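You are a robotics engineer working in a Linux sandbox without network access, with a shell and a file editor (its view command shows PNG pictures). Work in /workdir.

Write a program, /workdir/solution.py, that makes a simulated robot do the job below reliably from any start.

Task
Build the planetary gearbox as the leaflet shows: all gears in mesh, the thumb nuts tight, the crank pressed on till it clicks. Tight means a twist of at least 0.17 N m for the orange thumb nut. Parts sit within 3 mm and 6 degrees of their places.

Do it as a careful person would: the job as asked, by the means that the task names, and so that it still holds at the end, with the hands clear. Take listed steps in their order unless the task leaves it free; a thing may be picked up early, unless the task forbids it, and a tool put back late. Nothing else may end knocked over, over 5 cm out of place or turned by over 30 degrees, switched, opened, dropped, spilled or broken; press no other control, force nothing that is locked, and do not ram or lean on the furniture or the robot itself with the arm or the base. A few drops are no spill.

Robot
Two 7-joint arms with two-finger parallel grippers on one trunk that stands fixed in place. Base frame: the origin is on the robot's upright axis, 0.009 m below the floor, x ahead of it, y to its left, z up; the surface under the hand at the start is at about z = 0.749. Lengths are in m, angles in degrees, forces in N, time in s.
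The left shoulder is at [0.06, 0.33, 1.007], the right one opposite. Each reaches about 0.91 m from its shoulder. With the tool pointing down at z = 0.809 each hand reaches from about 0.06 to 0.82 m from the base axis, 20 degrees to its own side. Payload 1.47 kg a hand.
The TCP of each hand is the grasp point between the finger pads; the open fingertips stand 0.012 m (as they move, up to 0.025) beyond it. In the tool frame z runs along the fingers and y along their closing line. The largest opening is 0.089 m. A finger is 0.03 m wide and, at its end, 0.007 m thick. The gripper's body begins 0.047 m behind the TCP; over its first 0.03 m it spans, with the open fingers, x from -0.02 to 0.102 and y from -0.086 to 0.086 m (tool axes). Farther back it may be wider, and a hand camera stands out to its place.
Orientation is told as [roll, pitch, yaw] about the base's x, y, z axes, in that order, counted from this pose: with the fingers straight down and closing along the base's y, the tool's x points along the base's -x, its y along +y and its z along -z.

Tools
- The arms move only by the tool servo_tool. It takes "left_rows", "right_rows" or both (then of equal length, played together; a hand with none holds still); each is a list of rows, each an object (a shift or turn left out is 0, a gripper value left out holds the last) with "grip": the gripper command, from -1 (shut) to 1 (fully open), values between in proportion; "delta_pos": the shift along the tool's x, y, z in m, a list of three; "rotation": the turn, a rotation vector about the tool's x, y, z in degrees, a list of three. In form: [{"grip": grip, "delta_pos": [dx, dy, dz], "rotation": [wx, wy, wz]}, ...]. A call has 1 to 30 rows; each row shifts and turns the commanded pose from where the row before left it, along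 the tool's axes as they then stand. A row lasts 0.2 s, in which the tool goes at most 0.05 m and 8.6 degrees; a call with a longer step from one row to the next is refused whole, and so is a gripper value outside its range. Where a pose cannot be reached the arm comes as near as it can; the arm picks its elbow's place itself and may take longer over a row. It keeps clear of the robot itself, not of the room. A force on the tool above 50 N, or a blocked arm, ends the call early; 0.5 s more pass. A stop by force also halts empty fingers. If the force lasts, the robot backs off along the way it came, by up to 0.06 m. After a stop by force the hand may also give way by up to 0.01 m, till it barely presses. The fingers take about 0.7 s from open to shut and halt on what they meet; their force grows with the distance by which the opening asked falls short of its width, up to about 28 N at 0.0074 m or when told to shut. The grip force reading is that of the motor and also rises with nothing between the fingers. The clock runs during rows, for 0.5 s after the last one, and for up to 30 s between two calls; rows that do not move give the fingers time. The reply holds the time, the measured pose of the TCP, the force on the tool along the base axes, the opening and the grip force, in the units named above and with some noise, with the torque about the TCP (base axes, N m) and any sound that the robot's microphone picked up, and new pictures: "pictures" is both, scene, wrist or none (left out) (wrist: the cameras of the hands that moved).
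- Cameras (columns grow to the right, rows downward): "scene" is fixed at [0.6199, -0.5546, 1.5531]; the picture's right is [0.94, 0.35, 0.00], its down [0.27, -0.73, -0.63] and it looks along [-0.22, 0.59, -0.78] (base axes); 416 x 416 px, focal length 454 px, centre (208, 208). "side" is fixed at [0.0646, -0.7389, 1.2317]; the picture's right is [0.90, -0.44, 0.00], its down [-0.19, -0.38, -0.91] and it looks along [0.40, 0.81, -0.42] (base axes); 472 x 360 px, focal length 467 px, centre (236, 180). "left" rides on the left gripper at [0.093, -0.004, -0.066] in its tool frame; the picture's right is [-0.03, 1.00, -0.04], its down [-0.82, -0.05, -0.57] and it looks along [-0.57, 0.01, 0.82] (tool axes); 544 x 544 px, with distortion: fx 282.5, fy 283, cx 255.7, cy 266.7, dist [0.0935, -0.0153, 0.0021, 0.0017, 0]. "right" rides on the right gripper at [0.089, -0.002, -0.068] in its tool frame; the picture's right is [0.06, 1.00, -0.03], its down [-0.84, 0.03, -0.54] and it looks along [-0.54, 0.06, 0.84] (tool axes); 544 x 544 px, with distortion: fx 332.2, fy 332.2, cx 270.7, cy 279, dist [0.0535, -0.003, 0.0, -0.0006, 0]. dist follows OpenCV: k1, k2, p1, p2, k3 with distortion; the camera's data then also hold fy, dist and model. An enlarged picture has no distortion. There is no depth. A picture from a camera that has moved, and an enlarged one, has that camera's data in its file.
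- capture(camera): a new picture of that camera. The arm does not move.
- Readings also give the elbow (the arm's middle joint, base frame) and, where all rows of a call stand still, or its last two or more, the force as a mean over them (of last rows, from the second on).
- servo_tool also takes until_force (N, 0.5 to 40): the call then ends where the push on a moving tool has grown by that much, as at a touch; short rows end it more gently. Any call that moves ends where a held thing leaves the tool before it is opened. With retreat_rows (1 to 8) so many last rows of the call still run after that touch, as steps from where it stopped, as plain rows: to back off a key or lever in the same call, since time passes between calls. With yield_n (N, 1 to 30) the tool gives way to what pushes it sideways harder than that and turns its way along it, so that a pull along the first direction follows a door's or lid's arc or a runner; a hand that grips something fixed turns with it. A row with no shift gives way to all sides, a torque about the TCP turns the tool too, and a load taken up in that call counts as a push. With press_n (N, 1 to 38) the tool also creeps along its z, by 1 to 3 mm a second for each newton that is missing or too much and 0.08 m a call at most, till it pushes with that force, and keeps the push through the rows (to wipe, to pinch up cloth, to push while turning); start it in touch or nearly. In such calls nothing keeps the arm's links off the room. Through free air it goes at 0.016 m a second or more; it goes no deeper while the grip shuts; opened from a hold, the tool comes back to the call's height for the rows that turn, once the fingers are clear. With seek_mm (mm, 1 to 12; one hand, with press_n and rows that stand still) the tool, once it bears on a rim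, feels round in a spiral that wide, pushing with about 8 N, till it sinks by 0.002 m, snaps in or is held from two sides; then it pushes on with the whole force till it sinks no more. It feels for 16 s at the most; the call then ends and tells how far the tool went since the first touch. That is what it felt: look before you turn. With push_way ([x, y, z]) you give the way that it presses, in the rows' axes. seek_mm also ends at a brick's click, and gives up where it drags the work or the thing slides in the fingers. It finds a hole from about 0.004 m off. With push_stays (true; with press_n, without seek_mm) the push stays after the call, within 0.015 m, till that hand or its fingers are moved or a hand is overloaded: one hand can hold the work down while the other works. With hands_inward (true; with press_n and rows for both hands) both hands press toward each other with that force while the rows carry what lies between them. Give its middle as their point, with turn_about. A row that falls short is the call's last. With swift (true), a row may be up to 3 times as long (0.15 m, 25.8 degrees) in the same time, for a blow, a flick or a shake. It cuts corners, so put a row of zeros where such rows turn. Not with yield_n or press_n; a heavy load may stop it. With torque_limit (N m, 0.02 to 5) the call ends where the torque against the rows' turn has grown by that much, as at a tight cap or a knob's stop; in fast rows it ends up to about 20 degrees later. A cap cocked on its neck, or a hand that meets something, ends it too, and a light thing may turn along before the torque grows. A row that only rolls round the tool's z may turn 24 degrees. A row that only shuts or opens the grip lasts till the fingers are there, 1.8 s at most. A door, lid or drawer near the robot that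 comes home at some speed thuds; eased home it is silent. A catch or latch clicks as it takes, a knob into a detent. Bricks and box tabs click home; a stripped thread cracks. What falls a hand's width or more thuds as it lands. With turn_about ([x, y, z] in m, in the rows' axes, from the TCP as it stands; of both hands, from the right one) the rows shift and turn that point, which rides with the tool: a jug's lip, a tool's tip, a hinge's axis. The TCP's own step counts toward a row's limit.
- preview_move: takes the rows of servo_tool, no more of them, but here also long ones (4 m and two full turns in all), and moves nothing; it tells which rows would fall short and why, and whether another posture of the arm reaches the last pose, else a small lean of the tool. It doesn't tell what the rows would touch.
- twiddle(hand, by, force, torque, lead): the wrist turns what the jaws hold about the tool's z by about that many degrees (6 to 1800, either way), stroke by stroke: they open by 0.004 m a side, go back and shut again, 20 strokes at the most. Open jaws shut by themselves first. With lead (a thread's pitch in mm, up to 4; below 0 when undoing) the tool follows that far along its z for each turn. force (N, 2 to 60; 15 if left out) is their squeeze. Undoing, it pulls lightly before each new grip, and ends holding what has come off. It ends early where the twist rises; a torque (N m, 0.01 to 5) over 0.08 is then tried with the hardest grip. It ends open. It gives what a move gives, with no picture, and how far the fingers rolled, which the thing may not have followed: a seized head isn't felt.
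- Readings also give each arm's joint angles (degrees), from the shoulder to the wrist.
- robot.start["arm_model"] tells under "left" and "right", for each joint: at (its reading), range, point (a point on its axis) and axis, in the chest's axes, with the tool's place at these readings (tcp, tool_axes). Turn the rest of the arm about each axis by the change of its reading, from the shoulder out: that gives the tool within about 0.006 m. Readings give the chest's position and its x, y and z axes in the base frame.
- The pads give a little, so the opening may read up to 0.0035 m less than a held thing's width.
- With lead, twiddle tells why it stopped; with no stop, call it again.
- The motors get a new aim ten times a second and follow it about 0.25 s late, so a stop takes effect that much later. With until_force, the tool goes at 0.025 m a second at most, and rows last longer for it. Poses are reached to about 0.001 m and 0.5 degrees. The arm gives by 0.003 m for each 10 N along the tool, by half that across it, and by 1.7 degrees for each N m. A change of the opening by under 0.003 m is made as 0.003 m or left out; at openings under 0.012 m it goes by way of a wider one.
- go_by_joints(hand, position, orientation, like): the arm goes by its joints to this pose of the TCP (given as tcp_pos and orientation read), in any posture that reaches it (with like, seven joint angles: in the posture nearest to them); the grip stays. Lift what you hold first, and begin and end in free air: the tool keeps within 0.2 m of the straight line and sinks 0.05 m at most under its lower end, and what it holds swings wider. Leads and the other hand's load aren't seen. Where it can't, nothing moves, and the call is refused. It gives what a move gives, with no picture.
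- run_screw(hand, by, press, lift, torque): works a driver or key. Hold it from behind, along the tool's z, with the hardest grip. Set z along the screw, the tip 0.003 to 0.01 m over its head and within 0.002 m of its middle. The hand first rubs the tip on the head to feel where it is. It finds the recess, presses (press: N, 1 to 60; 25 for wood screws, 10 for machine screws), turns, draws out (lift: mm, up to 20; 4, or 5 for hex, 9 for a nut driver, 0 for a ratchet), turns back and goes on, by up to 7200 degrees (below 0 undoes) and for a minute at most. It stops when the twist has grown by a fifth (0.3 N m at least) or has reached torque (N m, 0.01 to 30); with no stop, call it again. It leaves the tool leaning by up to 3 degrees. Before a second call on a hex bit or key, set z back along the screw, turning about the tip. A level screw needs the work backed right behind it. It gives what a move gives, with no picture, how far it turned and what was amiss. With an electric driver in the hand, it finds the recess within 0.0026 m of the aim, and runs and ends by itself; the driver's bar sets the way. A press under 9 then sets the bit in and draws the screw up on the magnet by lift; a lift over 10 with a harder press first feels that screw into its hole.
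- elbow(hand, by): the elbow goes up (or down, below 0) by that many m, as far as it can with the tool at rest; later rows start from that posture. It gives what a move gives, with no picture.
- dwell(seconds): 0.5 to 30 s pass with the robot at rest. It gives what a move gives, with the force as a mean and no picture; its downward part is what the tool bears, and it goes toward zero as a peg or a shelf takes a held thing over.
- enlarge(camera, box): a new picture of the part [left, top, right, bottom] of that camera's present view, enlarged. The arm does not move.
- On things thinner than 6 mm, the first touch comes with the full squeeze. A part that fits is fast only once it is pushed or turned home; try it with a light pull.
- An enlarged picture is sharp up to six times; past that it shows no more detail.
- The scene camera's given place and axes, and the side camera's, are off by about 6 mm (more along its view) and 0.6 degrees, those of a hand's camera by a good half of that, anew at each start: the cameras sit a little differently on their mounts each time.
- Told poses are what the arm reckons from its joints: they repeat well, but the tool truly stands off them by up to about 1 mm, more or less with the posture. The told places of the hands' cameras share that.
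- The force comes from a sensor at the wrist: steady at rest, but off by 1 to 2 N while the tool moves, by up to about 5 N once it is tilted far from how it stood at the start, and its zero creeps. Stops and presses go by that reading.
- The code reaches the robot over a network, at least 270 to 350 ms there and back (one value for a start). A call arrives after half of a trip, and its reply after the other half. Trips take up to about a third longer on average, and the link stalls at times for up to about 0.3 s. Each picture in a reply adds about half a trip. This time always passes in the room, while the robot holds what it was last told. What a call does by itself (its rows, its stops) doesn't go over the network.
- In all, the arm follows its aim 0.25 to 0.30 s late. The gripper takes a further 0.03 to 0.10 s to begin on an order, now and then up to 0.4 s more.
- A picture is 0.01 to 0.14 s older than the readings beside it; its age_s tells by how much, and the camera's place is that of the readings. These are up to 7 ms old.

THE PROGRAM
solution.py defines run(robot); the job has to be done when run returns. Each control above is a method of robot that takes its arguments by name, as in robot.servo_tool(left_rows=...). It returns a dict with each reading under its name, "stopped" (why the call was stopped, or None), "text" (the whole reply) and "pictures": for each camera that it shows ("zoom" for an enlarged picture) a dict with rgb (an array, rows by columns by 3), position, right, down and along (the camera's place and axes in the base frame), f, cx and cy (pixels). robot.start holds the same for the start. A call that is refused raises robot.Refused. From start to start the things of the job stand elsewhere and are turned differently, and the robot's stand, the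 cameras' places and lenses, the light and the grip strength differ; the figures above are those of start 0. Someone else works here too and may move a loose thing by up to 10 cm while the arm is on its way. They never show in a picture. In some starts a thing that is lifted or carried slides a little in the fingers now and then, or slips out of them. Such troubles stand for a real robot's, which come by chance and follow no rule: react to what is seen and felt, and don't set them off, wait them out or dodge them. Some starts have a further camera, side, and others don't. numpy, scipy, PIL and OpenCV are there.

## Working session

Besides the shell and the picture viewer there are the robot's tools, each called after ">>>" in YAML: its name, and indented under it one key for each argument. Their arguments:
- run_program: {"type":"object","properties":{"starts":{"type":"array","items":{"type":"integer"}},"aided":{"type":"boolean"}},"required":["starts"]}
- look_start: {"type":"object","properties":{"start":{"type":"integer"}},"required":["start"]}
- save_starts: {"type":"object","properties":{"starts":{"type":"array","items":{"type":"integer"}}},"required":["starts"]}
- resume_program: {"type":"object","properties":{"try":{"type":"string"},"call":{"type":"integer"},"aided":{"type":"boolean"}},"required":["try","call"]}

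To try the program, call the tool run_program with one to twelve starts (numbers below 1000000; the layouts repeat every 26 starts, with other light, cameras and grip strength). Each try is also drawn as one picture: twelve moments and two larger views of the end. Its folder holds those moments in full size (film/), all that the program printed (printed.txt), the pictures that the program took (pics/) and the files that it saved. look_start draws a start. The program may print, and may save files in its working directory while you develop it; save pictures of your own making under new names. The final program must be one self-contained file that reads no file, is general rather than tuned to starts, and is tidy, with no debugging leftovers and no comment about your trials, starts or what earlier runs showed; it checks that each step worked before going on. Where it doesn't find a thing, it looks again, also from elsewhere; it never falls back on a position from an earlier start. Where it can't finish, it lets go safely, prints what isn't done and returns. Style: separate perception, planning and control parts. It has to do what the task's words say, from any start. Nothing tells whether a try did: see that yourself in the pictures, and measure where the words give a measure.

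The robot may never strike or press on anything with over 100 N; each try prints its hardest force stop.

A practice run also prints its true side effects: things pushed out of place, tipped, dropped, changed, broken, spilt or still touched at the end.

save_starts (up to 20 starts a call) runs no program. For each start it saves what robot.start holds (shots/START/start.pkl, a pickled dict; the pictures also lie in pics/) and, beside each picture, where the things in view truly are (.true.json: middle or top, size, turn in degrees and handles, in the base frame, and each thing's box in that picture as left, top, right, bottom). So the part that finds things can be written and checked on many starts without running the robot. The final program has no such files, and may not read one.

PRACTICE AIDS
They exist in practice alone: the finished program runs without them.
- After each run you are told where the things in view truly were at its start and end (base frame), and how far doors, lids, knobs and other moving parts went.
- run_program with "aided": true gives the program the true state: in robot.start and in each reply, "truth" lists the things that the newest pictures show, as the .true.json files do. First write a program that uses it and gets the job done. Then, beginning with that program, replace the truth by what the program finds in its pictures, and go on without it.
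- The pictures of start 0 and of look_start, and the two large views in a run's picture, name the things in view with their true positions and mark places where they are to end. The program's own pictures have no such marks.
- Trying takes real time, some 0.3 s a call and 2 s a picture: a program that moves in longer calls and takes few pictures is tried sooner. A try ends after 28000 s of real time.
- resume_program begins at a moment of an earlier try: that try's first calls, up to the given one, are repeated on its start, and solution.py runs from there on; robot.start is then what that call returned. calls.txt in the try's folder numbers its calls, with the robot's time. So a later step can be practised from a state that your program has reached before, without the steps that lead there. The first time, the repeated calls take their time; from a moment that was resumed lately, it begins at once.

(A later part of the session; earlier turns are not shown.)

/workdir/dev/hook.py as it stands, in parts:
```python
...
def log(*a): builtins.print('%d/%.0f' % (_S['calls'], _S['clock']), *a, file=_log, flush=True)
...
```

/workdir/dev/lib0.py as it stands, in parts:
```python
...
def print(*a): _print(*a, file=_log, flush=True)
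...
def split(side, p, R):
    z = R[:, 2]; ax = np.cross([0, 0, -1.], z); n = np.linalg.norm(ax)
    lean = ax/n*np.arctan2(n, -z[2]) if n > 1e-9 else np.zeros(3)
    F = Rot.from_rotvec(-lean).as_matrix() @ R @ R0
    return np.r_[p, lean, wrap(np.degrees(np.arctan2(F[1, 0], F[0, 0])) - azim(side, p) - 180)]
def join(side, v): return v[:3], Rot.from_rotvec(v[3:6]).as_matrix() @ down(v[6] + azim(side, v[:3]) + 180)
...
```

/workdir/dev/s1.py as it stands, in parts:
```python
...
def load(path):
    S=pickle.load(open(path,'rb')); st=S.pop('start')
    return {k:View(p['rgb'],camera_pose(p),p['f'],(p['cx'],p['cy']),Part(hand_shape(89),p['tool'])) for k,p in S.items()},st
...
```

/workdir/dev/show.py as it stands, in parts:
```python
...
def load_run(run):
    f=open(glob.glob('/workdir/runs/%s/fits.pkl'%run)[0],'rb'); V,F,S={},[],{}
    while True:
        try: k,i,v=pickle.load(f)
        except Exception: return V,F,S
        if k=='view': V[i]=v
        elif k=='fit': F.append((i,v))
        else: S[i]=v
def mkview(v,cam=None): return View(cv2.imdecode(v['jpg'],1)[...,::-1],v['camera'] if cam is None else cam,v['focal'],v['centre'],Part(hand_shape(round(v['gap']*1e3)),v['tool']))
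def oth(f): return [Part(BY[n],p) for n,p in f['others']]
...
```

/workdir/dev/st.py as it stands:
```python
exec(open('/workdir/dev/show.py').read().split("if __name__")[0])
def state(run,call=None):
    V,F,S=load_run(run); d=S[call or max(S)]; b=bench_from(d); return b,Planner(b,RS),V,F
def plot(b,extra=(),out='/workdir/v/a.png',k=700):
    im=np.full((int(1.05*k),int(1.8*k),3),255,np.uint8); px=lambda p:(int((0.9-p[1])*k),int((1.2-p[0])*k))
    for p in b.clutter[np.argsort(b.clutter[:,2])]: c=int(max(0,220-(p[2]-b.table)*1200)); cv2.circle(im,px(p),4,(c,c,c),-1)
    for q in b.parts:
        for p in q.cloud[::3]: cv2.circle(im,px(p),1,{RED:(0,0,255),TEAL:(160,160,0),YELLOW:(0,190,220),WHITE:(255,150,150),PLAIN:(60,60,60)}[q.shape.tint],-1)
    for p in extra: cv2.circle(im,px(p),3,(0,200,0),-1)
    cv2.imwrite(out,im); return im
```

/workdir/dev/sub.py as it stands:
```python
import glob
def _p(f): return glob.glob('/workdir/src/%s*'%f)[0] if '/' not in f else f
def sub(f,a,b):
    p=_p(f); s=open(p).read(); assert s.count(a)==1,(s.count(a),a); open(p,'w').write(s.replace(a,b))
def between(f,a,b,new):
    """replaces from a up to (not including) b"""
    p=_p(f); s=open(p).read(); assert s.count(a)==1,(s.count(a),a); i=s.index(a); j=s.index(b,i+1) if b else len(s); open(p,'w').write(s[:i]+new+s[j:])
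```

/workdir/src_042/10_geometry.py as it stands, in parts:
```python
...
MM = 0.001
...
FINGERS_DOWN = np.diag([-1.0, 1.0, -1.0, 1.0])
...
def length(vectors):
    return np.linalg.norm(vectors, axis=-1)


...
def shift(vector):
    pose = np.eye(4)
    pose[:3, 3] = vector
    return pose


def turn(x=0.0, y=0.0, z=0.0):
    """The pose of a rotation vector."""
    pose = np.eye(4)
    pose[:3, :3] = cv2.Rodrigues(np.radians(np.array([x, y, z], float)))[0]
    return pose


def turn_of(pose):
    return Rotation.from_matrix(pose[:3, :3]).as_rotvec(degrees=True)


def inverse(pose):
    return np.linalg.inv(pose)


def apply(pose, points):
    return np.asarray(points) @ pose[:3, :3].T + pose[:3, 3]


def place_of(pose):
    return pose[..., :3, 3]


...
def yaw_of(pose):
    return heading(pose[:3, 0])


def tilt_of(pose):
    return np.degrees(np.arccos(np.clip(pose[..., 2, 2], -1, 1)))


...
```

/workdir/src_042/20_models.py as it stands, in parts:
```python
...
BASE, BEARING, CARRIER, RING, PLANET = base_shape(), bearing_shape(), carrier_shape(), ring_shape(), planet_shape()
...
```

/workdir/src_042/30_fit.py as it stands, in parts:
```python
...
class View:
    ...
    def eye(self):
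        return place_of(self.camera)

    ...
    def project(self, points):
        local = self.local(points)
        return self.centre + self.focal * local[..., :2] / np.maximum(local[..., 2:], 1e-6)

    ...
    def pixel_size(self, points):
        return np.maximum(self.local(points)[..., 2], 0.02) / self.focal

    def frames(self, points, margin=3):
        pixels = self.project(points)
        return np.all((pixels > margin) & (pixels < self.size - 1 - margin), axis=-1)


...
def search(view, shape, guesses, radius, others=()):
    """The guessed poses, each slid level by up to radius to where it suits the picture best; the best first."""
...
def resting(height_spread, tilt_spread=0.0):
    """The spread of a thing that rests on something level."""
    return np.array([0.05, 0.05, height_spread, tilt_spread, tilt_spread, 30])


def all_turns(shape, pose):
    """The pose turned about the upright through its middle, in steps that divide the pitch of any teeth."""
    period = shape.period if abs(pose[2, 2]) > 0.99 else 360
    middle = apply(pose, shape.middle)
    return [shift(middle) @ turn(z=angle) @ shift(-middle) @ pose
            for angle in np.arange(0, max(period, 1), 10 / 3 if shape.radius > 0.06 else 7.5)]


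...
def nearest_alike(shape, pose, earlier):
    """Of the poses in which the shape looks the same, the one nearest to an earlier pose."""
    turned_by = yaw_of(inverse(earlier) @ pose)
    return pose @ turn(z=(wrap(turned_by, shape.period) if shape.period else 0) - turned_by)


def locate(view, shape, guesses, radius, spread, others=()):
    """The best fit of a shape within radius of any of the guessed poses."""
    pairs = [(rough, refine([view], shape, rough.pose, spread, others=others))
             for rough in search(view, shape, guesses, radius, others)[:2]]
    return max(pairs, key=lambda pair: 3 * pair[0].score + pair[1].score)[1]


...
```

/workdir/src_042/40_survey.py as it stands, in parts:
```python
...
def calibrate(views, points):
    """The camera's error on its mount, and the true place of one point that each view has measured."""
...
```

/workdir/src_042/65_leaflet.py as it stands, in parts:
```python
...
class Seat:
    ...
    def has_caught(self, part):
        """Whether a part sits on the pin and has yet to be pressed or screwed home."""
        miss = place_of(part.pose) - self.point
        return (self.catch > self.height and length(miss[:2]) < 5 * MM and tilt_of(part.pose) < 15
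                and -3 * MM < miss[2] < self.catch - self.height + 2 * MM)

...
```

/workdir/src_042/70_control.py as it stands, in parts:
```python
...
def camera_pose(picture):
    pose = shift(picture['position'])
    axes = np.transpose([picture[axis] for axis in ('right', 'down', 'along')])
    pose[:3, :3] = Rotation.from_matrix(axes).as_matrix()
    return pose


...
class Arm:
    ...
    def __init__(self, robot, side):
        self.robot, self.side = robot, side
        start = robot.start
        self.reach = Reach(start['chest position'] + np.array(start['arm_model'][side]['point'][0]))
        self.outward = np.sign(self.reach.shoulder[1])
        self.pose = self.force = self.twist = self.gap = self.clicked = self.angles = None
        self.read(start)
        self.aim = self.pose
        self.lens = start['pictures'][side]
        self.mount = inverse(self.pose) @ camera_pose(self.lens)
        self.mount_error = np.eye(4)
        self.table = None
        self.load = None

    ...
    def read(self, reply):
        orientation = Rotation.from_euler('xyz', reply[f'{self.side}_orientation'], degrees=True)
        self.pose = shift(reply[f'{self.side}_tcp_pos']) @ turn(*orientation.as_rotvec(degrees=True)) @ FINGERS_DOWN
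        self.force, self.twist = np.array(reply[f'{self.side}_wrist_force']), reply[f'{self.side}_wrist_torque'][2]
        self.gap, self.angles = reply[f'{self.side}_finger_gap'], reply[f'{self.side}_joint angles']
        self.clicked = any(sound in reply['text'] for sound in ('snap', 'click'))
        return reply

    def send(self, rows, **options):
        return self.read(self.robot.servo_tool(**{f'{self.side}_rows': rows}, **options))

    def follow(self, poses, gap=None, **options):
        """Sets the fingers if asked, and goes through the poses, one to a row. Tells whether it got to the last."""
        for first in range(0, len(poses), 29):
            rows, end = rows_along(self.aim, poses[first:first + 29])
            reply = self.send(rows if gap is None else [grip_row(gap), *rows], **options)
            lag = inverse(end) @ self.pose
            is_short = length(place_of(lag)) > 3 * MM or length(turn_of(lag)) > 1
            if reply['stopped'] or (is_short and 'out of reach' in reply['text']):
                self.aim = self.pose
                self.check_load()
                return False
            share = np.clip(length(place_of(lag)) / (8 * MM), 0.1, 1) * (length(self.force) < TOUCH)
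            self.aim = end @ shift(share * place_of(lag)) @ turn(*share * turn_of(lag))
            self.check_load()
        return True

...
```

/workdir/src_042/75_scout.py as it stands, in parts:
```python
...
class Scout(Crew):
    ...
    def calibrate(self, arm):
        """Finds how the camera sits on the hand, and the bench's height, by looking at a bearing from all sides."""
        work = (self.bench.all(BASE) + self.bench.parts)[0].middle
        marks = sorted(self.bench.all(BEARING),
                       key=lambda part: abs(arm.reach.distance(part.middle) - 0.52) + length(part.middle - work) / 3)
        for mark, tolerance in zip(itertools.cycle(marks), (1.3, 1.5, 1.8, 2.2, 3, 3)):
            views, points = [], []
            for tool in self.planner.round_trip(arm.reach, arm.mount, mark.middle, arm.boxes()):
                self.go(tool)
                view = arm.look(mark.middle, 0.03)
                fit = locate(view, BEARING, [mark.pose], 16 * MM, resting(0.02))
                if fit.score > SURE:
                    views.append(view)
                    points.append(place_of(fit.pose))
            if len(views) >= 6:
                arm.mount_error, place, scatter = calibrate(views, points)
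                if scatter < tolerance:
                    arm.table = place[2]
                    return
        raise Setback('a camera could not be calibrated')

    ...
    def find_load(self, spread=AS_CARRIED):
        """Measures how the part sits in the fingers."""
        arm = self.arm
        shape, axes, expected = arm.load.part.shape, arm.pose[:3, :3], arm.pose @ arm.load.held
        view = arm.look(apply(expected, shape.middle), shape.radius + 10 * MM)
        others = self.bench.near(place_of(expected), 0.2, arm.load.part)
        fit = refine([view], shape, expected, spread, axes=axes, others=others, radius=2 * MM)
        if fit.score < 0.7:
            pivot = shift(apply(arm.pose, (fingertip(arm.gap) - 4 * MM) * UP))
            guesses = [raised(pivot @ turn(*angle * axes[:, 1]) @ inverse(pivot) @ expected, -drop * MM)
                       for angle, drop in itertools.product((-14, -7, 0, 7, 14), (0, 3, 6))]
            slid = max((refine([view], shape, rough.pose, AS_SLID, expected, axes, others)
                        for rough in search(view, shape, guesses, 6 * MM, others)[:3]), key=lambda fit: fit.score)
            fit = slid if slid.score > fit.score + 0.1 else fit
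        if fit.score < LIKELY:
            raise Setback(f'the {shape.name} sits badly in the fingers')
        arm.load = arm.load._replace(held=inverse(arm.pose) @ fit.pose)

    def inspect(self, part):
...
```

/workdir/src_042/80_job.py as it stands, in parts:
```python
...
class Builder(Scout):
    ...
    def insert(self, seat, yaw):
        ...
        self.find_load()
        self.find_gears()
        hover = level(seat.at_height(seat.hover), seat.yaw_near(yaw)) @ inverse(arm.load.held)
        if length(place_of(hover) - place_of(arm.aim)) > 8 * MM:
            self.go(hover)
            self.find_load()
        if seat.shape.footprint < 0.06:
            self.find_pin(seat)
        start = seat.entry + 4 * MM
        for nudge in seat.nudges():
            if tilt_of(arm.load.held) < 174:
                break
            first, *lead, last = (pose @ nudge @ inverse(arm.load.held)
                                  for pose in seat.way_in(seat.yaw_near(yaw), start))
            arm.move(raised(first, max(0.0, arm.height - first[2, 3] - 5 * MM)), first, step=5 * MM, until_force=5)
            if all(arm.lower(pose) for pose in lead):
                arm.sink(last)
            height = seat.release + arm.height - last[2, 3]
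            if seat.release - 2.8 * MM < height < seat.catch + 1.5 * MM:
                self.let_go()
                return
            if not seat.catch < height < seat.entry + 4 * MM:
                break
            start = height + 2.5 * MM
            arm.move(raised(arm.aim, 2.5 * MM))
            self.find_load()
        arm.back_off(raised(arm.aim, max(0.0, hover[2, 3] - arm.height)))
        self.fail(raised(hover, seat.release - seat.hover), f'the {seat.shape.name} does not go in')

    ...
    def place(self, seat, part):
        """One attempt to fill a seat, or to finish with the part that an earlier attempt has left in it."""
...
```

```bash
cd /workdir && cat > /tmp/e.py <<'EOF'
exec(open('/workdir/dev/sub.py').read())
sub('75','''                arm.mount_error, place, scatter = calibrate(views, points)
                if scatter < tolerance:
                    arm.table = place[2]
''','''                error, place, scatter = calibrate(views, points)
                if scatter < tolerance:
                    arm.mount_error, arm.table = error, place[2]
''')
EOF
python3 /tmp/e.py; W=135 dev/L 042_20 205 350 "SEATED|SETBACK|SUNK|PLACE|TAKE_OUT|SHIFT_PART|PICK|fit \[[0-9]+, |fit .*carrier" | awk '!s[$1 $2 $5]++' | head -50;  grep -h SUNK -B0 runs/042_start{18,21,22,24,25,37,38,41}/log.txt | awk '{printf "%s ",$3}'
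```

```text
205 fit planet carrier (577.9 44.0 15.4 y112.5 t0.0) d [-0. -0.5 0.] dy0.1 s0.83
206 fit planet carrier (577.7 44.1 15.4 y112.5 t0.0) d [-0.2 0.1 0.] dy0.0 s1.00
209 SUNK 7.5
228 fit [226, 228] bearing (561.7 77.4 28.9 y-17.7 t12.4) d [0.9 1.2 2.2] dy-0.0 s0.90
229 fit planet carrier (577.5 44.1 15.5 y115.6 t0.0) d [-0.1 -0.1 0.1] dy3.4 s0.81
229 SETBACK the bearing is not home
229 PLACE seat:bearing[561.9 76.5 24.6] bearing(561.8 77.5 29.0 y-8.0 t13.1)
249 fit [247, 249] bearing (560.1 76.5 28.2 y-12.1 t10.5) d [0.7 1. 2.5] dy-0.0 s0.88
250 fit planet carrier (577.6 43.9 15.7 y118.5 t0.0) d [0.2 -0.3 0.] dy2.9 s0.84
250 SETBACK the bearing is not home
250 PLACE seat:bearing[560.4 75.6 24.6] bearing(560.4 76.5 28.3 y-8.0 t12.0)
277 fit [275, 277] bearing (563.0 72.4 23.7 y-7.2 t2.7) d [0.4 -0.6 -0.9] dy0.0 s0.12
279 fit [277, 279] bearing (547.6 68.5 23.8 y-11.9 t5.7) d [-0.7 -1.9 -0.8] dy0.0 s0.60
280 fit planet carrier (575.7 46.4 16.0 y140.7 t0.0) d [0.1 0.4 0.] dy22.1 s0.89
280 SEATED bearing [-0.3 -0.7 -0.8] t5.7
281 PLACE seat:bearing[569.7 10.2 24.6] None
281 PICK bearing(367.3 -140.7 -0.0 y-7.9 t0.0) T(R c1.2 open36 goal(569.7 10.2 24.6 y-9.3 t0.0)) (367.3 -140.7 -0.0 y-7.9 t0.0)
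291 fit planet carrier (577.0 42.5 16.2 y140.5 t0.0) d [0.2 0.9 0.1] dy-0.4 s0.89
292 fit planet carrier (577.0 42.2 16.2 y140.5 t0.0) d [-0.1 -0.4 0.] dy0.0 s0.99
295 SUNK 7.6
308 fit [306, 308] bearing (570.1 7.0 29.6 y-9.2 t15.6) d [1.8 0.2 1.8] dy0.0 s0.90
309 fit planet carrier (576.5 42.6 16.3 y139.5 t0.0) d [-0. 0.1 0.1] dy-1.0 s0.88
309 SETBACK the bearing is not home
309 TAKE_OUT 
309 SHIFT_PART bearing(570.2 7.0 29.7 y-9.2 t16.2) T(R c2.3 open36 goal(640.0 -140.0 0.0 y-9.2 t0.0))
309 PICK bearing(570.2 7.0 29.7 y-9.2 t16.2) T(R c2.3 open36 goal(640.0 -140.0 0.0 y-9.2 t0.0)) (640.0 -140.0 0.0 y-9.2 t0.0)
320 PLACE seat:bearing[570. 7.2 24.6] None
320 PICK bearing(640.5 -140.0 0.0 y-9.0 t0.0) T(R c1.2 open36 goal(570.0 7.2 24.6 y-10.5 t0.0)) (640.5 -140.0 0.0 y-9.0 t0.0)
327 SETBACK the bearing sits badly in the fingers
330 PLACE seat:bearing[570. 7.2 24.6] None
330 PICK bearing(640.8 -140.3 0.0 y-9.0 t0.0) T(R c1.2 open36 goal(570.0 7.2 24.6 y-10.5 t0.0)) (640.8 -140.3 0.0 y-9.0 t0.0)
340 fit planet carrier (578.8 44.5 16.3 y-108.2 t0.0) d [1.6 1.5 -0.] dy-7.5 s0.11
343 fit planet carrier (578.8 42.1 16.3 y139.3 t0.0) d [1.6 -0.9 -0.] dy0.0 s0.03
343 fit planet carrier (579.1 41.7 16.3 y139.3 t0.0) d [1.9 -1.3 -0.] dy0.0 s0.03
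343 fit planet carrier (579.9 41.6 16.3 y139.3 t0.0) d [2.7 -1.3 -0.] dy0.0 s0.03
344 SETBACK the bearing does not go in
347 PLACE seat:bearing[570.5 7.6 24.6] None
347 PICK bearing(641.7 -140.3 0.0 y-8.9 t0.0) T(R c1.3 open36 goal(570.5 7.6 24.6 y-10.7 t0.0)) (641.7 -140.3 0.0 y-8.9 t0.0)
23.3  -1.5  5.3  8.2  8.4  8.5  8.7  8.7  9.0  9.0  9.0  7.2  6.0  -0.6  -1.6  -0.9  -1.3  -1.0  -0.1  0.0  -0.1  -0.5  -2.2  4.9  4.8  5.2  0.1  25.1  0.4  -1.2  6.5  7.6  0.7  -0.3  -0.5  0.1  15.0  0.3  0.8  0.6  0.8  0.6  15.9  14.0  9.1  9.8  8.6  10.3  6.3  5.7  5.8  1.4  23.9  -0.4  -0.8  6.2  6.1  0.2  -0.5  -1.0  -1.3  -0.5  0.1  0.4  0.1  0.2  -0.8  5.5  5.1  5.7  0.4  23.6  -0.3  -0.9  6.9  6.6  0.3  -0.6  -1.2  -0.4  0.7  0.8  0.0  0.6  16.8  17.5  19.1  18.6  0.4  13.3  5.7  5.4  5.7  7.0  9.3  1.1  24.2  -0.0  5.8  5.7  6.1  0.2  -0.8  -0.8  -0.4  -0.5  -0.1  0.1  0.0  -0.0  13.3  5.0  5.9  8.1  8.8  5.6  1.6  23.3  0.1  -0.3  5.9  5.9  0.6  -1.3  -1.1  2.8  2.8  -1.2  0.5  0.3  -0.5  -0.6  -0.9  -1.5  7.8  8.9  4.9  5.3  7.6  8.4  5.0  0.8  23.9  0.1  7.2  -0.5  8.6  8.5  8.2  7.9  7.7  6.4  59.4  61.3  1.1  -0.4  -0.6  -0.4  15.6  17.0  10.4  2.2  3.9  0.5  0.1  -0.2  0.3  0.3  13.1  9.4  9.7  6.0  8.5  9.5  7.5  9.1  8.9  9.0  7.8  9.1  8.9  8.9  9.6  8.2  9.5  8.6  9.6  5.4  8.2  9.4  8.1  8.7  8.1  9.4  4.6  0.8  24.2  -0.2  -0.9  6.4  6.6  0.2  -0.6  -1.0  -0.9  -0.0  0.7  -0.2  -0.1  1.1  13.4  5.3  6.0  6.1  1.1 
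```

```bash
cd /workdir && cat > dev/R <<'EOF'
#!/usr/bin/env python3
"""R RUN : insertions that needed retries"""
import sys,glob,re
tot=bad=0
for d in sorted(glob.glob('/workdir/runs/%s*'%sys.argv[1]),key=lambda d:int(d.split('start')[1])):
    if len(sys.argv)>2 and d.split('start')[1] in sys.argv[2].split(','): continue
    t=open(d+'/log.txt').read()
    for seg in re.split(r'\n(?=\d+/\d+ INSERT)',t)[1:]:
        s=re.findall(r'SUNK (\S+)',seg); tot+=1
        if len(s)>1:
            bad+=1; print(d.split('_')[-1],seg.split('/')[0],re.search(r'seat:(.*?)\[',seg)[1],re.search(r'servo (.)',seg)[1],' '.join(s))
print(bad,'of',tot)
EOF
chmod +x dev/R; dev/R 042 19,20,23,28
```

```text
start18 208 bearing r 8.2 8.4 8.5 8.7 8.7 9.0 9.0 9.0 7.2
start21 395 sun gear l 15.0 0.3
start21 514 bearing l 15.9 14.0
start21 555 thumb nut l 9.1 9.8 8.6 10.3 6.3
start24 480 bridge r 16.8 17.5 19.1 18.6 0.4
start24 720 crank r 7.0 9.3 1.1
start25 647 thumb nut l 8.1 8.8 5.6
start37 358 planet gear r 2.8 2.8 -1.2
start37 530 thumb nut r 7.8 8.9 4.9
start37 638 thumb nut r 7.6 8.4 5.0
start38 239 bearing l 8.6 8.5 8.2 7.9 7.7
start38 356 ring gear l 59.4 61.3 1.1
start38 478 sun gear r 15.6 17.0 10.4 2.2 3.9 0.5
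start38 640 thumb nut r 9.4 9.7 6.0
start38 698 thumb nut r 8.5 9.5 7.5 9.1 8.9 9.0 7.8 9.1 8.9
start38 758 thumb nut r 8.9 9.6 8.2 9.5 8.6 9.6 5.4
start38 836 thumb nut r 8.2 9.4 8.1 8.7 8.1 9.4 4.6
17 of 158
```

```bash
cd /workdir && for a in "18 208 262" "38 698 712" "38 758 800" "24 480 510"; do set -- $a; W=150 dev/L 042_$1 $2 $3 "fit|SUNK|INSERT|SEATED" | head -${N:-14}; echo; done; dev/J 042_38 699 704; dev/J 042_18 209 214;  grep -h " CAL " runs/042_start{18,38,24,37}/log.txt
```

```text
208 fit bearing (375.9 -131.2 0.2 y-12.4 t0.2) d [0.2 -0.1 0.3] dy0.0 s0.97
208 INSERT seat:bearing[394.7 65.4 24.6] -10.4678
210 fit bearing (395.4 65.7 95.6 y-10.3 t0.1) d [0.2 0.3 0.2] dy0.0 s0.95
211 fit gearbox base (428.0 47.5 -0.5 y34.5 t0.0) d [-0.6 -0.3 -0.] dy0.2 s0.95
211 fit planet carrier (430.1 48.2 15.0 y41.6 t0.0) d [3.4 -1.4 0.] dy6.9 s0.34
212 fit planet carrier (427.6 47.4 15.0 y34.7 t0.0) d [1. -2.2 0.] dy0.0 s0.30
212 fit planet carrier (427.6 47.4 15.0 y34.7 t0.0) d [0.9 -2.2 0.] dy0.0 s0.30
212 fit planet carrier (425.9 46.6 15.0 y34.7 t0.0) d [-0.8 -3.1 0.] dy0.0 s0.27
215 SUNK 8.2
217 fit bearing (394.6 65.4 35.3 y-9.9 t0.1) d [0.2 0.4 0.4] dy-0.0 s0.96
220 SUNK 8.4
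222 fit bearing (395.5 65.1 35.3 y-10.0 t0.1) d [0.2 0.3 -0.] dy-0.0 s0.98
225 SUNK 8.5
227 fit bearing (393.5 65.9 35.5 y-10.5 t0.4) d [0.1 0.3 0.5] dy-0.0 s0.99

698 fit thumb nut (417.8 -304.8 -0.2 y15.7 t0.4) d [-0.4 -0.5 -0.1] dy-0.4 s0.95
698 INSERT seat:thumb nut[526.1 13.7 65.3] 9.9887
700 fit thumb nut (526.1 14.1 104.4 y10.3 t0.4) d [-0.1 0.1 -1.2] dy0.1 s0.97
701 fit bridge (580.2 59.7 56.2 y99.9 t0.0) d [-0.3 0.4 0.] dy-0.1 s0.98
702 fit stud (525.7 13.9 61.0 y0.0 t0.0) d [0. -0.2 -0.] dy0.0 s0.97
702 fit stud (525.7 13.9 61.0 y0.0 t0.0) d [0. -0.2 -0.] dy0.0 s0.97
702 fit stud (525.7 13.9 61.0 y0.0 t0.0) d [0. -0.2 -0.] dy0.0 s0.97
705 SUNK 8.5
707 fit thumb nut (526.2 14.3 75.3 y10.0 t0.3) d [-0.3 0.5 -0.7] dy0.2 s0.97
710 SUNK 9.5
712 fit thumb nut (527.1 14.5 76.0 y14.5 t0.3) d [-0.1 0.4 -0.9] dy0.0 s0.97

758 fit thumb nut (667.5 -250.7 -0.3 y11.8 t0.4) d [-0.7 0.2 -0.2] dy-0.4 s0.94
758 INSERT seat:thumb nut[525.7 13.9 65.3] 9.9149
760 fit thumb nut (526.8 14.0 105.3 y9.9 t1.0) d [0.3 0.8 0.5] dy0.0 s0.90
761 fit bridge (579.8 59.8 56.3 y99.9 t0.0) d [-0.4 0.3 0.1] dy0.0 s0.95
762 fit stud (525.3 14.1 61.0 y0.0 t0.0) d [-0. -0.1 0.] dy0.0 s0.99
762 fit stud (525.3 14.1 61.0 y0.0 t0.0) d [-0. -0.1 0.] dy0.0 s0.99
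762 fit stud (525.3 14.1 61.0 y0.0 t0.0) d [-0. -0.1 0.] dy0.0 s0.99
765 SUNK 8.9
767 fit thumb nut (525.5 14.8 76.1 y10.0 t0.5) d [-0.1 0.3 -1.1] dy0.1 s0.93
770 SUNK 9.6
772 fit thumb nut (526.9 15.9 76.4 y14.6 t0.5) d [0.1 0.5 -0.9] dy0.2 s0.96
775 SUNK 8.2
777 fit thumb nut (524.9 14.9 75.3 y5.6 t0.3) d [0.2 0.5 -0.4] dy0.1 s0.95
780 SUNK 9.5

480 fit bridge (443.0 -205.7 0.5 y0.1 t0.1) d [-0.1 0.2 0.3] dy-0.3 s0.99
480 INSERT seat:bridge[499.7 49.9 56.1] -2.7542
482 fit bridge (498.1 51.2 110.8 y-2.2 t0.1) d [-1.2 0.4 0.1] dy0.2 s0.99
483 fit ring gear (499.5 51.2 14.6 y117.6 t0.0) d [-0.2 1.4 0.] dy0.2 s0.85
486 SUNK 16.8
488 fit bridge (497.8 51.7 75.7 y-2.3 t0.1) d [-0. -0.1 -0.5] dy0.1 s0.99
491 SUNK 17.5
493 fit bridge (499.2 52.3 76.2 y-1.8 t0.1) d [-0.8 0.1 -0.] dy0.1 s0.99
496 SUNK 19.1
498 fit bridge (497.0 51.7 77.7 y-3.3 t0.1) d [-0.6 0. -0.] dy0.1 s0.99
501 SUNK 18.6
503 fit bridge (497.9 53.7 76.7 y-2.7 t0.2) d [0. 0. 0.1] dy0.0 s0.99
505 SUNK 0.4
509 fit [507, 509] bridge (498.8 50.9 56.4 y-2.2 t0.2) d [0.1 -0.4 -0.1] dy0.1 s0.99

699 r 11 [526 14 133] [ -0 0 -154] J 37 26 0 99 0 55 10
209 r 8 [395 65 122] [ 0 0 -26] J 27 17 24 114 -9 50 -98
83/119 CAL 8 [-1.2 -1.3 -3.4] [0.23, 0.04, -0.2] [301.06, 13.95, 743.23] scatter 0.64
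101/154 CAL 8 [-0.3  0.8 -6. ] [-0.05, -0.0, -0.06] [375.97, -131.32, 743.65] scatter 0.94
93/128 CAL 8 [ 0.7 -2.   2.1] [-0.51, -0.31, -0.12] [392.57, 69.66, 739.34] scatter 0.94
111/162 CAL 8 [ 3.6  2.7 -2.1] [-0.26, -0.12, 0.05] [458.5, 60.66, 740.13] scatter 0.78
86/132 CAL 8 [-2.4  1.5 -0.8] [-0.23, -0.25, -0.25] [334.36, 109.47, 733.32] scatter 0.44
104/169 CAL 8 [-1.1  0.3 -2. ] [-0.08, 0.08, 0.14] [364.52, -4.4, 733.04] scatter 0.51
96/122 CAL 7 [-2.3  0.   1.8] [0.09, 0.14, 0.23] [605.65, -416.77, 732.2] scatter 0.76
113/155 CAL 8 [-0.2  5.  -2.5] [0.26, -0.06, 0.11] [334.48, -89.59, 732.51] scatter 0.77
```

```bash
cd /workdir && python3 dev/show.py 042_start18 211-212 217 042_start38 700 702 707; W=150 dev/L 042_18 183 203 "fit|SEATED" | awk '!s[$1]++'; W=150 dev/L 042_38 698 712 "^[0-9]+ [lr] "
```

```text
199 fit [197, 199] bearing (456.9 70.3 22.5 y-21.8 t0.9) d [0.2 0.3 -2.1] dy-0.0 s0.99
203 fit bearing (375.7 -131.3 -0.0 y1.2 t0.0) d [-0.6 0.3 -0.] dy-0.0 s0.84
```

View /workdir/v/a.png

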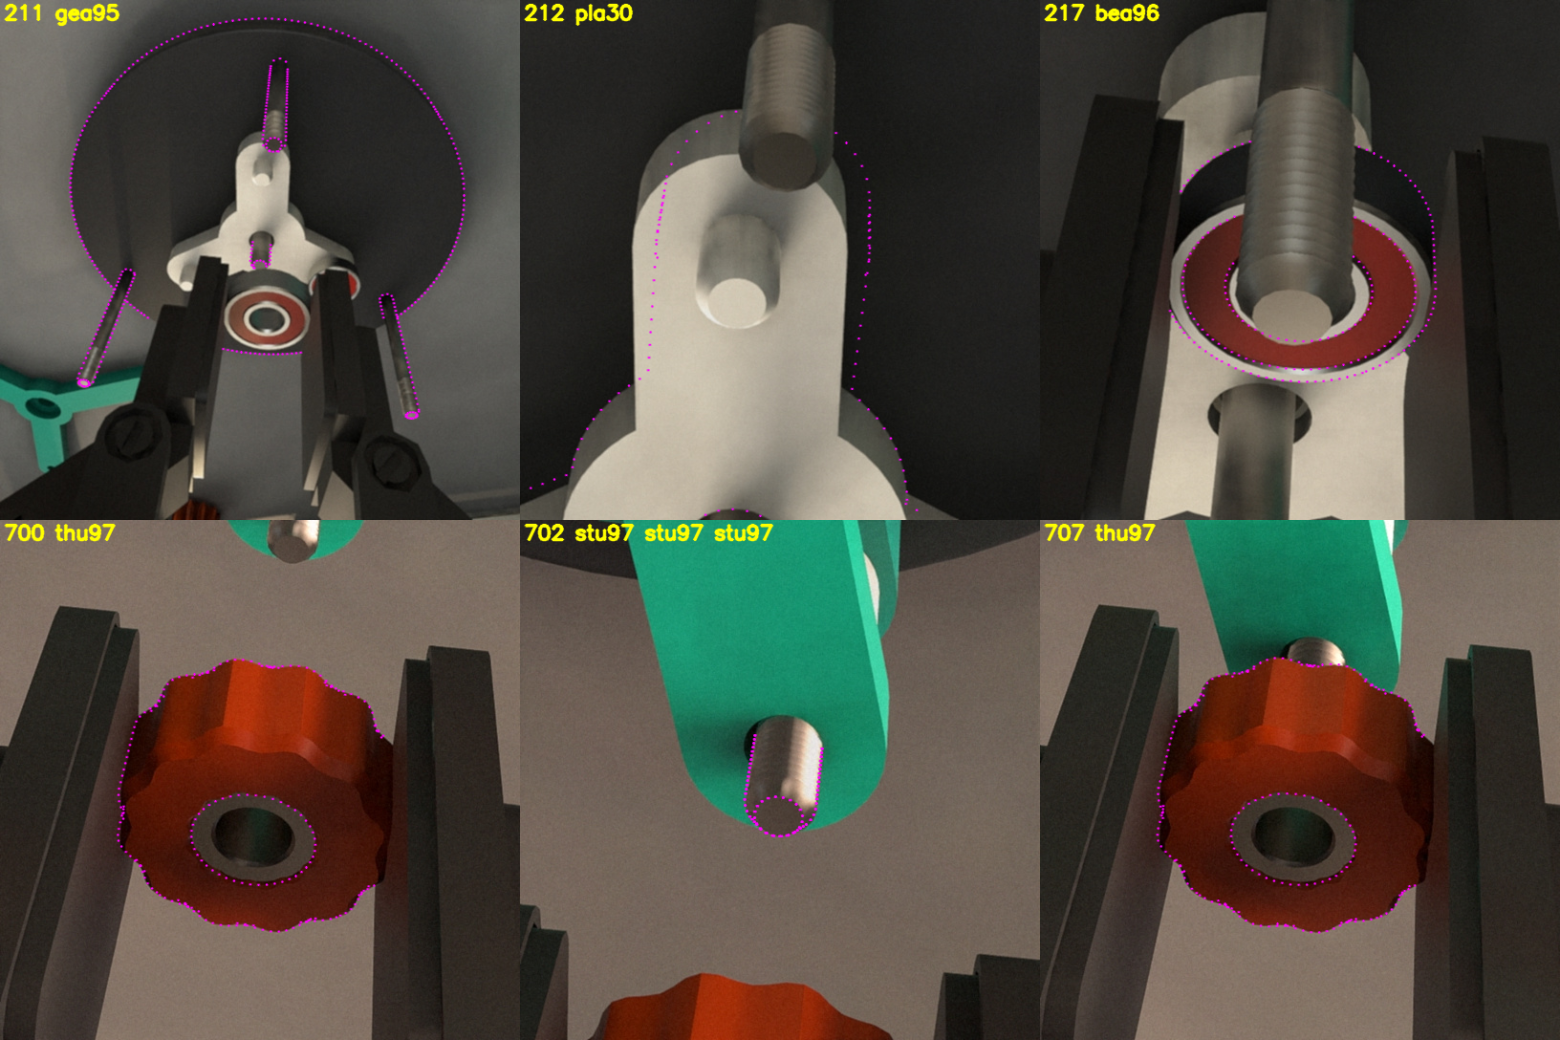

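```bash
cd /workdir && W=130 dev/L 042_38 693 712 "servo" | head -20; cat > /tmp/a.py <<'EOF'
exec(open('/workdir/dev/st.py').read())
np.set_printoptions(precision=2,suppress=True)
for run,a,b in (('042_start38',697,730),('042_start38',757,800)):
    V,F,S=load_run(run)
    for ids,f in F:
        i=ids[0]
        if a<=i<=b and f['shape']=='thumb nut':
            v=V[i]; h=inverse(v['tool'])@f['pose']; print(i,(place_of(v['tool'])-[0,0,v['table']])*1e3,'held',place_of(h)*1e3,turn_of(turn(x=180)@h)[:2].round(1),'nut',(place_of(f['pose'])-[0,0,v['table']])*1e3)
EOF
python3 /tmp/a.py; W=130 dev/L 042_38 793 830 "fit \[[0-9]+,|SEATED|SUNK|uf2|fit.*bridge" | awk '!s[$1 $2]++'
```

```text
694 r 1 [371.7 -326.7 105.3] [0.1 -0.2 -148.7] F [-0.8 -0.5 0.3] g38.2
695 r 3 [418.9 -303.6 52.2] [-0.1 -0.1 -148.9] F [-0.6 -0.6 0.5] g38.2
696 r 5 uf4 [418.5 -304. 28.4] [-0.1 0. -148.9] F [-0.7 -0.8 0.8] g38.2
697 r 1 [418.7 -304. 28.6] [-0.1 0. -148.9] F [-0.8 -0.9 1.1] g24.2
699 r 11 [526.8 14.9 133.8] [-0.3 0.7 -154.4] F [-1.1 -0.9 0.5] g24.2
703 r 7 uf5 [527.1 14.6 107.8] [-0.2 1.2 -154.9] F [-0.7 -0.6 0.6] g24.2
704 r 14 uf2.2 [527.3 14.7 102.5] [-0.2 1.2 -154.9] F [-1. -0.7 1.] g24.2 @7: TOUCH
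705 r 10 uf2.2 [527.2 14.7 102.5] [-0.2 1.1 -154.9] F [-0.9 -0.4 0.9] g24.2 @3: TOUCH
706 r 1 [527.4 14.8 104.7] [-0.2 1.2 -154.9] F [-1. -0.7 0.7] g24.2
708 r 2 uf5 [528. 15.2 105.8] [-0.3 1.6 -150.4] F [-0.5 -0.8 0.8] g24.2
709 r 12 uf2.2 [528.4 15.4 103.6] [-0.3 1.6 -150.4] F [-0.7 -0.9 1.3] g24.2 @4: TOUCH
710 r 10 uf2.2 [528.5 15.5 103.6] [-0.3 1.6 -150.4] F [-0.5 -0.7 1.3] g24.2 @3: TOUCH
711 r 1 [528.1 15.3 105.7] [-0.3 1.6 -150.4] F [-0.3 -1.2 0.8] g24.2
698 [ 418.49 -303.62   27.98] held [-1.28  0.75 28.17] [-0.1  0.5] nut [ 417.8  -304.81   -0.19]
700 [527.14  15.21 133.02] held [-1.87  0.71 28.59] [-0.1  1.1] nut [526.07  14.06 104.4 ]
707 [527.27  15.36 104.11] held [-2.08  0.72 28.74] [-0.3  1.5] nut [526.22  14.26  75.33]
712 [528.16  15.75 105.02] held [-2.37  0.71 28.95] [-0.3  1.9] nut [527.15  14.54  76.  ]
717 [526.37  15.13 103.59] held [-2.43  0.72 29.  ] [-0.5  2. ] nut [525.32  13.96  74.52]
722 [527.57  16.8  104.97] held [-2.57  0.73 29.1 ] [-0.5  2.1] nut [526.29  15.74  75.79]
727 [527.89  15.38 106.18] held [-2.65  0.73 29.15] [-0.6  2.3] nut [526.84  14.29  76.94]
758 [ 668.86 -250.88   29.04] held [-1.26  0.76 29.33] [0.  0.4] nut [ 667.48 -250.75   -0.29]
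760 [527.37  14.58 133.94] held [-0.39  0.84 28.68] [-0.5 -0.4] nut [526.81  14.03 105.26]
767 [526.72  14.57 105.16] held [-0.9   0.8  29.07] [-0.3  0.3] nut [525.55  14.77  76.08]
772 [528.31  15.74 105.82] held [-1.39  0.79 29.43] [-0.2  0.8] nut [526.86  15.88  76.38]
777 [525.94  14.64 104.79] held [-1.41  0.79 29.44] [-0.2  0.9] nut [524.92  14.93  75.32]
782 [526.75  16.06 105.98] held [-1.62  0.78 29.6 ] [-0.1  1.1] nut [525.56  16.44  76.35]
787 [527.45  14.09 105.41] held [-1.84  0.78 29.76] [0.  1.4] nut [526.2   14.27  75.61]
792 [528.79  16.68 106.26] held [-2.08  0.79 29.93] [0.  1.7] nut [527.34  16.92  76.29]
795 SUNK 5.4
827 fit [825, 827] thumb nut (524.3 13.6 64.8 y15.3 t0.5) d [-0.1 -0.1 -0.3] dy1.3 s0.96
828 fit bridge (579.2 59.0 56.4 y99.2 t0.0) d [-0.6 -0.7 0.1] dy-0.8 s0.95
828 SEATED thumb nut [0.2 -0.5 -0.5] t0.5
```

```bash
cd /workdir && cat > dev/m1.py <<'EOF'
exec(open('/workdir/dev/st.py').read())
import re
np.set_printoptions(precision=2,suppress=True)
for run in sys.argv[1:]:
    V,F,S=load_run(run); R={}
    for l in open('/workdir/runs/%s/log.txt'%run):
        m=re.match(r'(\d+)/\d+ +servo (.) (\d+) (?:\{.*?\})? *\[(.*?)\] \[(.*?)\]',l)
        if m: R[int(m[1])]=(m[2],int(m[3]),np.array(m[4].split(),float),np.array(m[5].split(),float))
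    for side in 'lr':
        D=[];D2=[]
        for i,v in V.items():
            if i>130 and i-1 in R and R[i-1][0]==side==v['side'][0]:
                _,n,p,o=R[i-1]; T=shift(p*MM+[0,0,v['table']])@turn(*Rotation.from_euler('xyz',o,degrees=True).as_rotvec(degrees=True))@FINGERS_DOWN
                d=inverse(T)@v['tool']; (D if n==1 else D2).append(np.r_[place_of(d)*1e3,turn_of(d)])
        print(run,side,len(D),np.median(D,0),np.std(D,0)[:4],'| moving',np.median(D2,0)[:3],np.std(D2,0)[:3])
EOF
python3 dev/m1.py 042_start38 042_start37 042_start21 042_start24 042_start41 042_start22; python3 - <<'EOF'
import pickle,numpy as np
for s in (0,38,37):
    d=pickle.load(open('/workdir/shots/%d/start.pkl'%s,'rb')); print(d['right_tcp_pos'],d['right_orientation'],{k:v for k,v in d['pictures']['right'].items() if k not in('rgb','dist','f','fy','cx','cy','model')})
print([k for k in d]); 
EOF
```

```text
042_start38 l 31 [ 0.05 -0.33  0.03  0.14  0.08 -0.01] [0.17 0.18 0.15 0.04] | moving [ 0.06 -0.41  0.16] [0.33 0.43 0.34]
042_start38 r 40 [ 0.12 -0.48  0.58  0.11  0.08 -0.02] [0.15 0.19 0.18 0.05] | moving [ 0.05 -0.32  0.65] [0.47 0.32 0.51]
042_start37 l 11 [ 0.08 -0.07  0.15 -0.03 -0.   -0.03] [0.16 0.13 0.11 0.04] | moving [-0.02  0.11  0.18] [0.27 0.43 0.36]
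042_start37 r 29 [ 0.02  0.14  0.01 -0.02  0.05  0.  ] [0.17 0.16 0.2  0.04] | moving [ 0.12  0.13 -0.07] [0.31 0.35 0.29]
042_start21 l 41 [-0.32 -0.27 -0.34  0.04 -0.08 -0.03] [0.15 0.16 0.17 0.03] | moving [-0.35 -0.3  -0.29] [0.37 0.39 0.32]
042_start21 r 5 [-0.    0.05 -0.    0.11 -0.06  0.05] [0.14 0.1  0.09 0.04] | moving [0.04 0.11 0.23] [0.36 0.55 0.19]
042_start24 l 21 [-0.16  0.02 -0.21  0.01 -0.04  0.06] [0.13 0.15 0.15 0.05] | moving [-0.18 -0.01 -0.17] [0.36 0.37 0.38]
042_start24 r 19 [-0.06 -0.4   0.    0.08 -0.05 -0.06] [0.25 0.23 0.24 0.04] | moving [-0.08 -0.45 -0.01] [0.34 0.34 0.28]
042_start41 l 16 [ 0.15  0.11 -0.    0.04 -0.03  0.04] [0.15 0.16 0.18 0.05] | moving [ 0.04  0.12 -0.05] [0.45 0.29 0.29]
042_start41 r 17 [-0.06 -0.18  0.16  0.12 -0.11 -0.  ] [0.18 0.16 0.13 0.04] | moving [-0.12 -0.2   0.14] [0.39 0.33 0.25]
042_start22 l 17 [ 0.03 -0.25 -0.09  0.01 -0.05  0.01] [0.15 0.13 0.11 0.04] | moving [ 0.01 -0.24 -0.1 ] [0.39 0.25 0.24]
042_start22 r 16 [-0.2   0.06 -0.21  0.09 -0.02  0.06] [0.15 0.16 0.15 0.04] | moving [-0.16 -0.04 -0.14] [0.43 0.29 0.35]
[0.3719, -0.1234, 1.0926] [0.0, 0.0, 0.0] {'position': array([ 0.2826, -0.1249,  1.1612]), 'right': array([-0.0603,  0.9976,  0.0329]), 'down': array([0.8387, 0.0327, 0.5437]), 'along': array([ 0.5413,  0.0602, -0.8386]), 'age_s': 0.024}
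[0.4792, -0.2838, 1.0319] [-0.1, -0.1, 0.0] {'position': array([ 0.3878, -0.2798,  1.0983]), 'right': array([-0.0495,  0.994 , -0.097 ]), 'down': array([0.8921, 0.0877, 0.4433]), 'along': array([ 0.4493, -0.0646, -0.8911]), 'age_s': 0.035}
[0.365, -0.417, 1.0918] [0.0, 0.0, 0.0] {'position': array([ 0.279 , -0.4218,  1.1597]), 'right': array([-0.0404,  0.9969, -0.0673]), 'down': array([0.8113, 0.072 , 0.5803]), 'along': array([ 0.5833, -0.0312, -0.8117]), 'age_s': 0.045}
['stopped', 'text', 'clock', 'left_tcp_pos', 'left_orientation', 'left_wrist_force', 'left_wrist_torque', 'left_finger_gap', 'left_grasp_force', 'left_joint angles', 'left_elbow', 'right_tcp_pos', 'right_orientation', 'right_wrist_force', 'right_wrist_torque', 'right_finger_gap', 'right_grasp_force', 'right_joint angles', 'right_elbow', 'chest position', 'chest axes', 'pictures', 'arm_model']
```

```bash
cd /workdir && cat > /tmp/e.py <<'EOF'
exec(open('/workdir/dev/sub.py').read())
sub('30',"10 / 3 if shape.radius > 0.06 else 7.5","10 / 3 if shape.radius > 0.04 else 7.5")
sub('70','''        self.mount = inverse(self.pose) @ camera_pose(self.lens)
''','''        self.mount = np.mean([self.read_mount() for _ in range(4)], axis=0)
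''')
sub('70','''    def follow(self, poses,''','''    def read_mount(self):
        """The camera's pose on the hand, as told by one reading at rest."""
        reply = self.send([{'delta_pos': [0, 0, 0]}], pictures='wrist')
        return inverse(self.pose) @ camera_pose(reply['pictures'][self.side])

    def follow(self, poses,''')
sub('70','''        self.read(start)
        self.aim = self.pose
        self.lens = start['pictures'][side]
        self.mount = np.mean([self.read_mount() for _ in range(4)], axis=0)
        self.mount_error = np.eye(4)
''','''        self.lens = start['pictures'][side]
        self.mount = np.mean([self.read_mount() for _ in range(4)], axis=0)
        self.mount_error = np.eye(4)
        self.aim = self.pose
''')
sub('75','''        """Measures how the part sits in the fingers."""''','''        """Measures how the part sits in the fingers. Depth is poorly seen, so only a move across the view counts."""''')
sub('75','''        arm.load = arm.load._replace(held=inverse(arm.pose) @ fit.pose)
''','''        if view.apparent_move(shape, expected, fit.pose) > 0.25 * MM:
            arm.load = arm.load._replace(held=inverse(arm.pose) @ fit.pose)
''')
sub('30','''    def frames(self''','''    def apparent_move(self, shape, before, after):
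        """How far a shape's corners go across the view, on average, between two poses."""
        first, last = (self.project(apply(pose, shape.corners)) for pose in (before, after))
        return length(last - first).mean() * self.pixel_size(apply(before, shape.middle))

    def frames(self''')
sub('75',"view.apparent_move(shape, expected, fit.pose) > 0.25 * MM:\n            arm.load = arm.load._replace(held=inverse(arm.pose) @ fit.pose)",
 "view.apparent_move(shape, expected, pose) > 0.25 * MM:\n            arm.load = arm.load._replace(held=inverse(arm.pose) @ pose)")
sub('75',"        if view.apparent_move(","        pose = nearest_alike(shape, fit.pose, expected)\n        if view.apparent_move(")
sub('65',"tilt_of(part.pose) < 15","tilt_of(part.pose) < 25")
sub('80','''        start = seat.entry + 4 * MM
        for nudge''','''        start, deepest, best_aim = seat.entry + 4 * MM, np.inf, np.eye(4)
        for nudge''')
sub('80',"(pose @ nudge @ inverse(arm.load.held)","(pose @ best_aim @ nudge @ inverse(arm.load.held)")
sub('80','''            start = height + 2.5 * MM
''','''            if height < deepest - 0.6 * MM:
                deepest, best_aim = height, best_aim @ nudge
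            start = height + 2.5 * MM
''')
EOF
python3 /tmp/e.py; cat > /tmp/a.py <<'EOF'
exec(open('/workdir/dev/st.py').read())
V,F,S=load_run('042_start18')
f=[f for k,f in F if k==[211] and f['shape']=='planet carrier'][0]
r=locate(mkview(V[211]),CARRIER,all_turns(CARRIER,f['guess']),2.5*MM,resting(.1*MM),oth(f)); print(r.score,yaw_of(r.pose),yaw_of(f['guess']),(place_of(r.pose)-place_of(f['guess']))*1e3)
EOF
python3 /tmp/a.py; W=150 dev/L 042_18 186 200 "fit|SEATED|SUNK" | awk '!s[$1 $3]++'; dev/P 042_start18 | head -8
```

```text
0.7562724014336918 38.562412534223405 34.684842304720924 [ 0.95 -2.18  0.02]
199 fit [197, 199] bearing (456.9 70.3 22.5 y-21.8 t0.9) d [0.2 0.3 -2.1] dy-0.0 s0.99
199 SEATED bearing [-1.4 2.6 -2.1] t0.9
18@118 be z37.6 t0.2>14.3: 0.1/6 0.3/14 2.1/16 2.5/23 3.9/26 6.9/27 11.2/27 14.7/27 18.6/27 22.6/27 24.1/32 24.1/40 => 13.2 t0.7 
18@183 be z29.9 t0.3>24.6: 0.5/6 2.5/9 4.2/13 7.6/13 7.8/19 8.0/26 8.1/33 8.2/38 8.2/42 => 22.5 t0.9 
18@256 be z31.8 t0.2>24.6: 0.3/7 2.2/8 3.5/14 6.1/15 7.6/20 7.8/25 7.9/31 8.0/38 8.0/40 => 23.9 t0.2 
18@290 be z30.6 t0.2>24.6: 0.3/6 2.0/11 3.7/14 6.2/15 7.5/19 7.7/27 7.8/34 7.8/40 7.9/42 => 24.8 t0.3 
18@502 be z62.8 t0.2>60.1: 0.0/6 0.0/12 0.1/19 0.2/23 0.2/31 0.3/36 0.3/39 0.4/43 => 60.1 t3.6 
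18@693 cr z70.2 t0.2>70.1: 0.3/5 0.5/11 0.6/17 1.5/21 => 69.5 t0.6 
```

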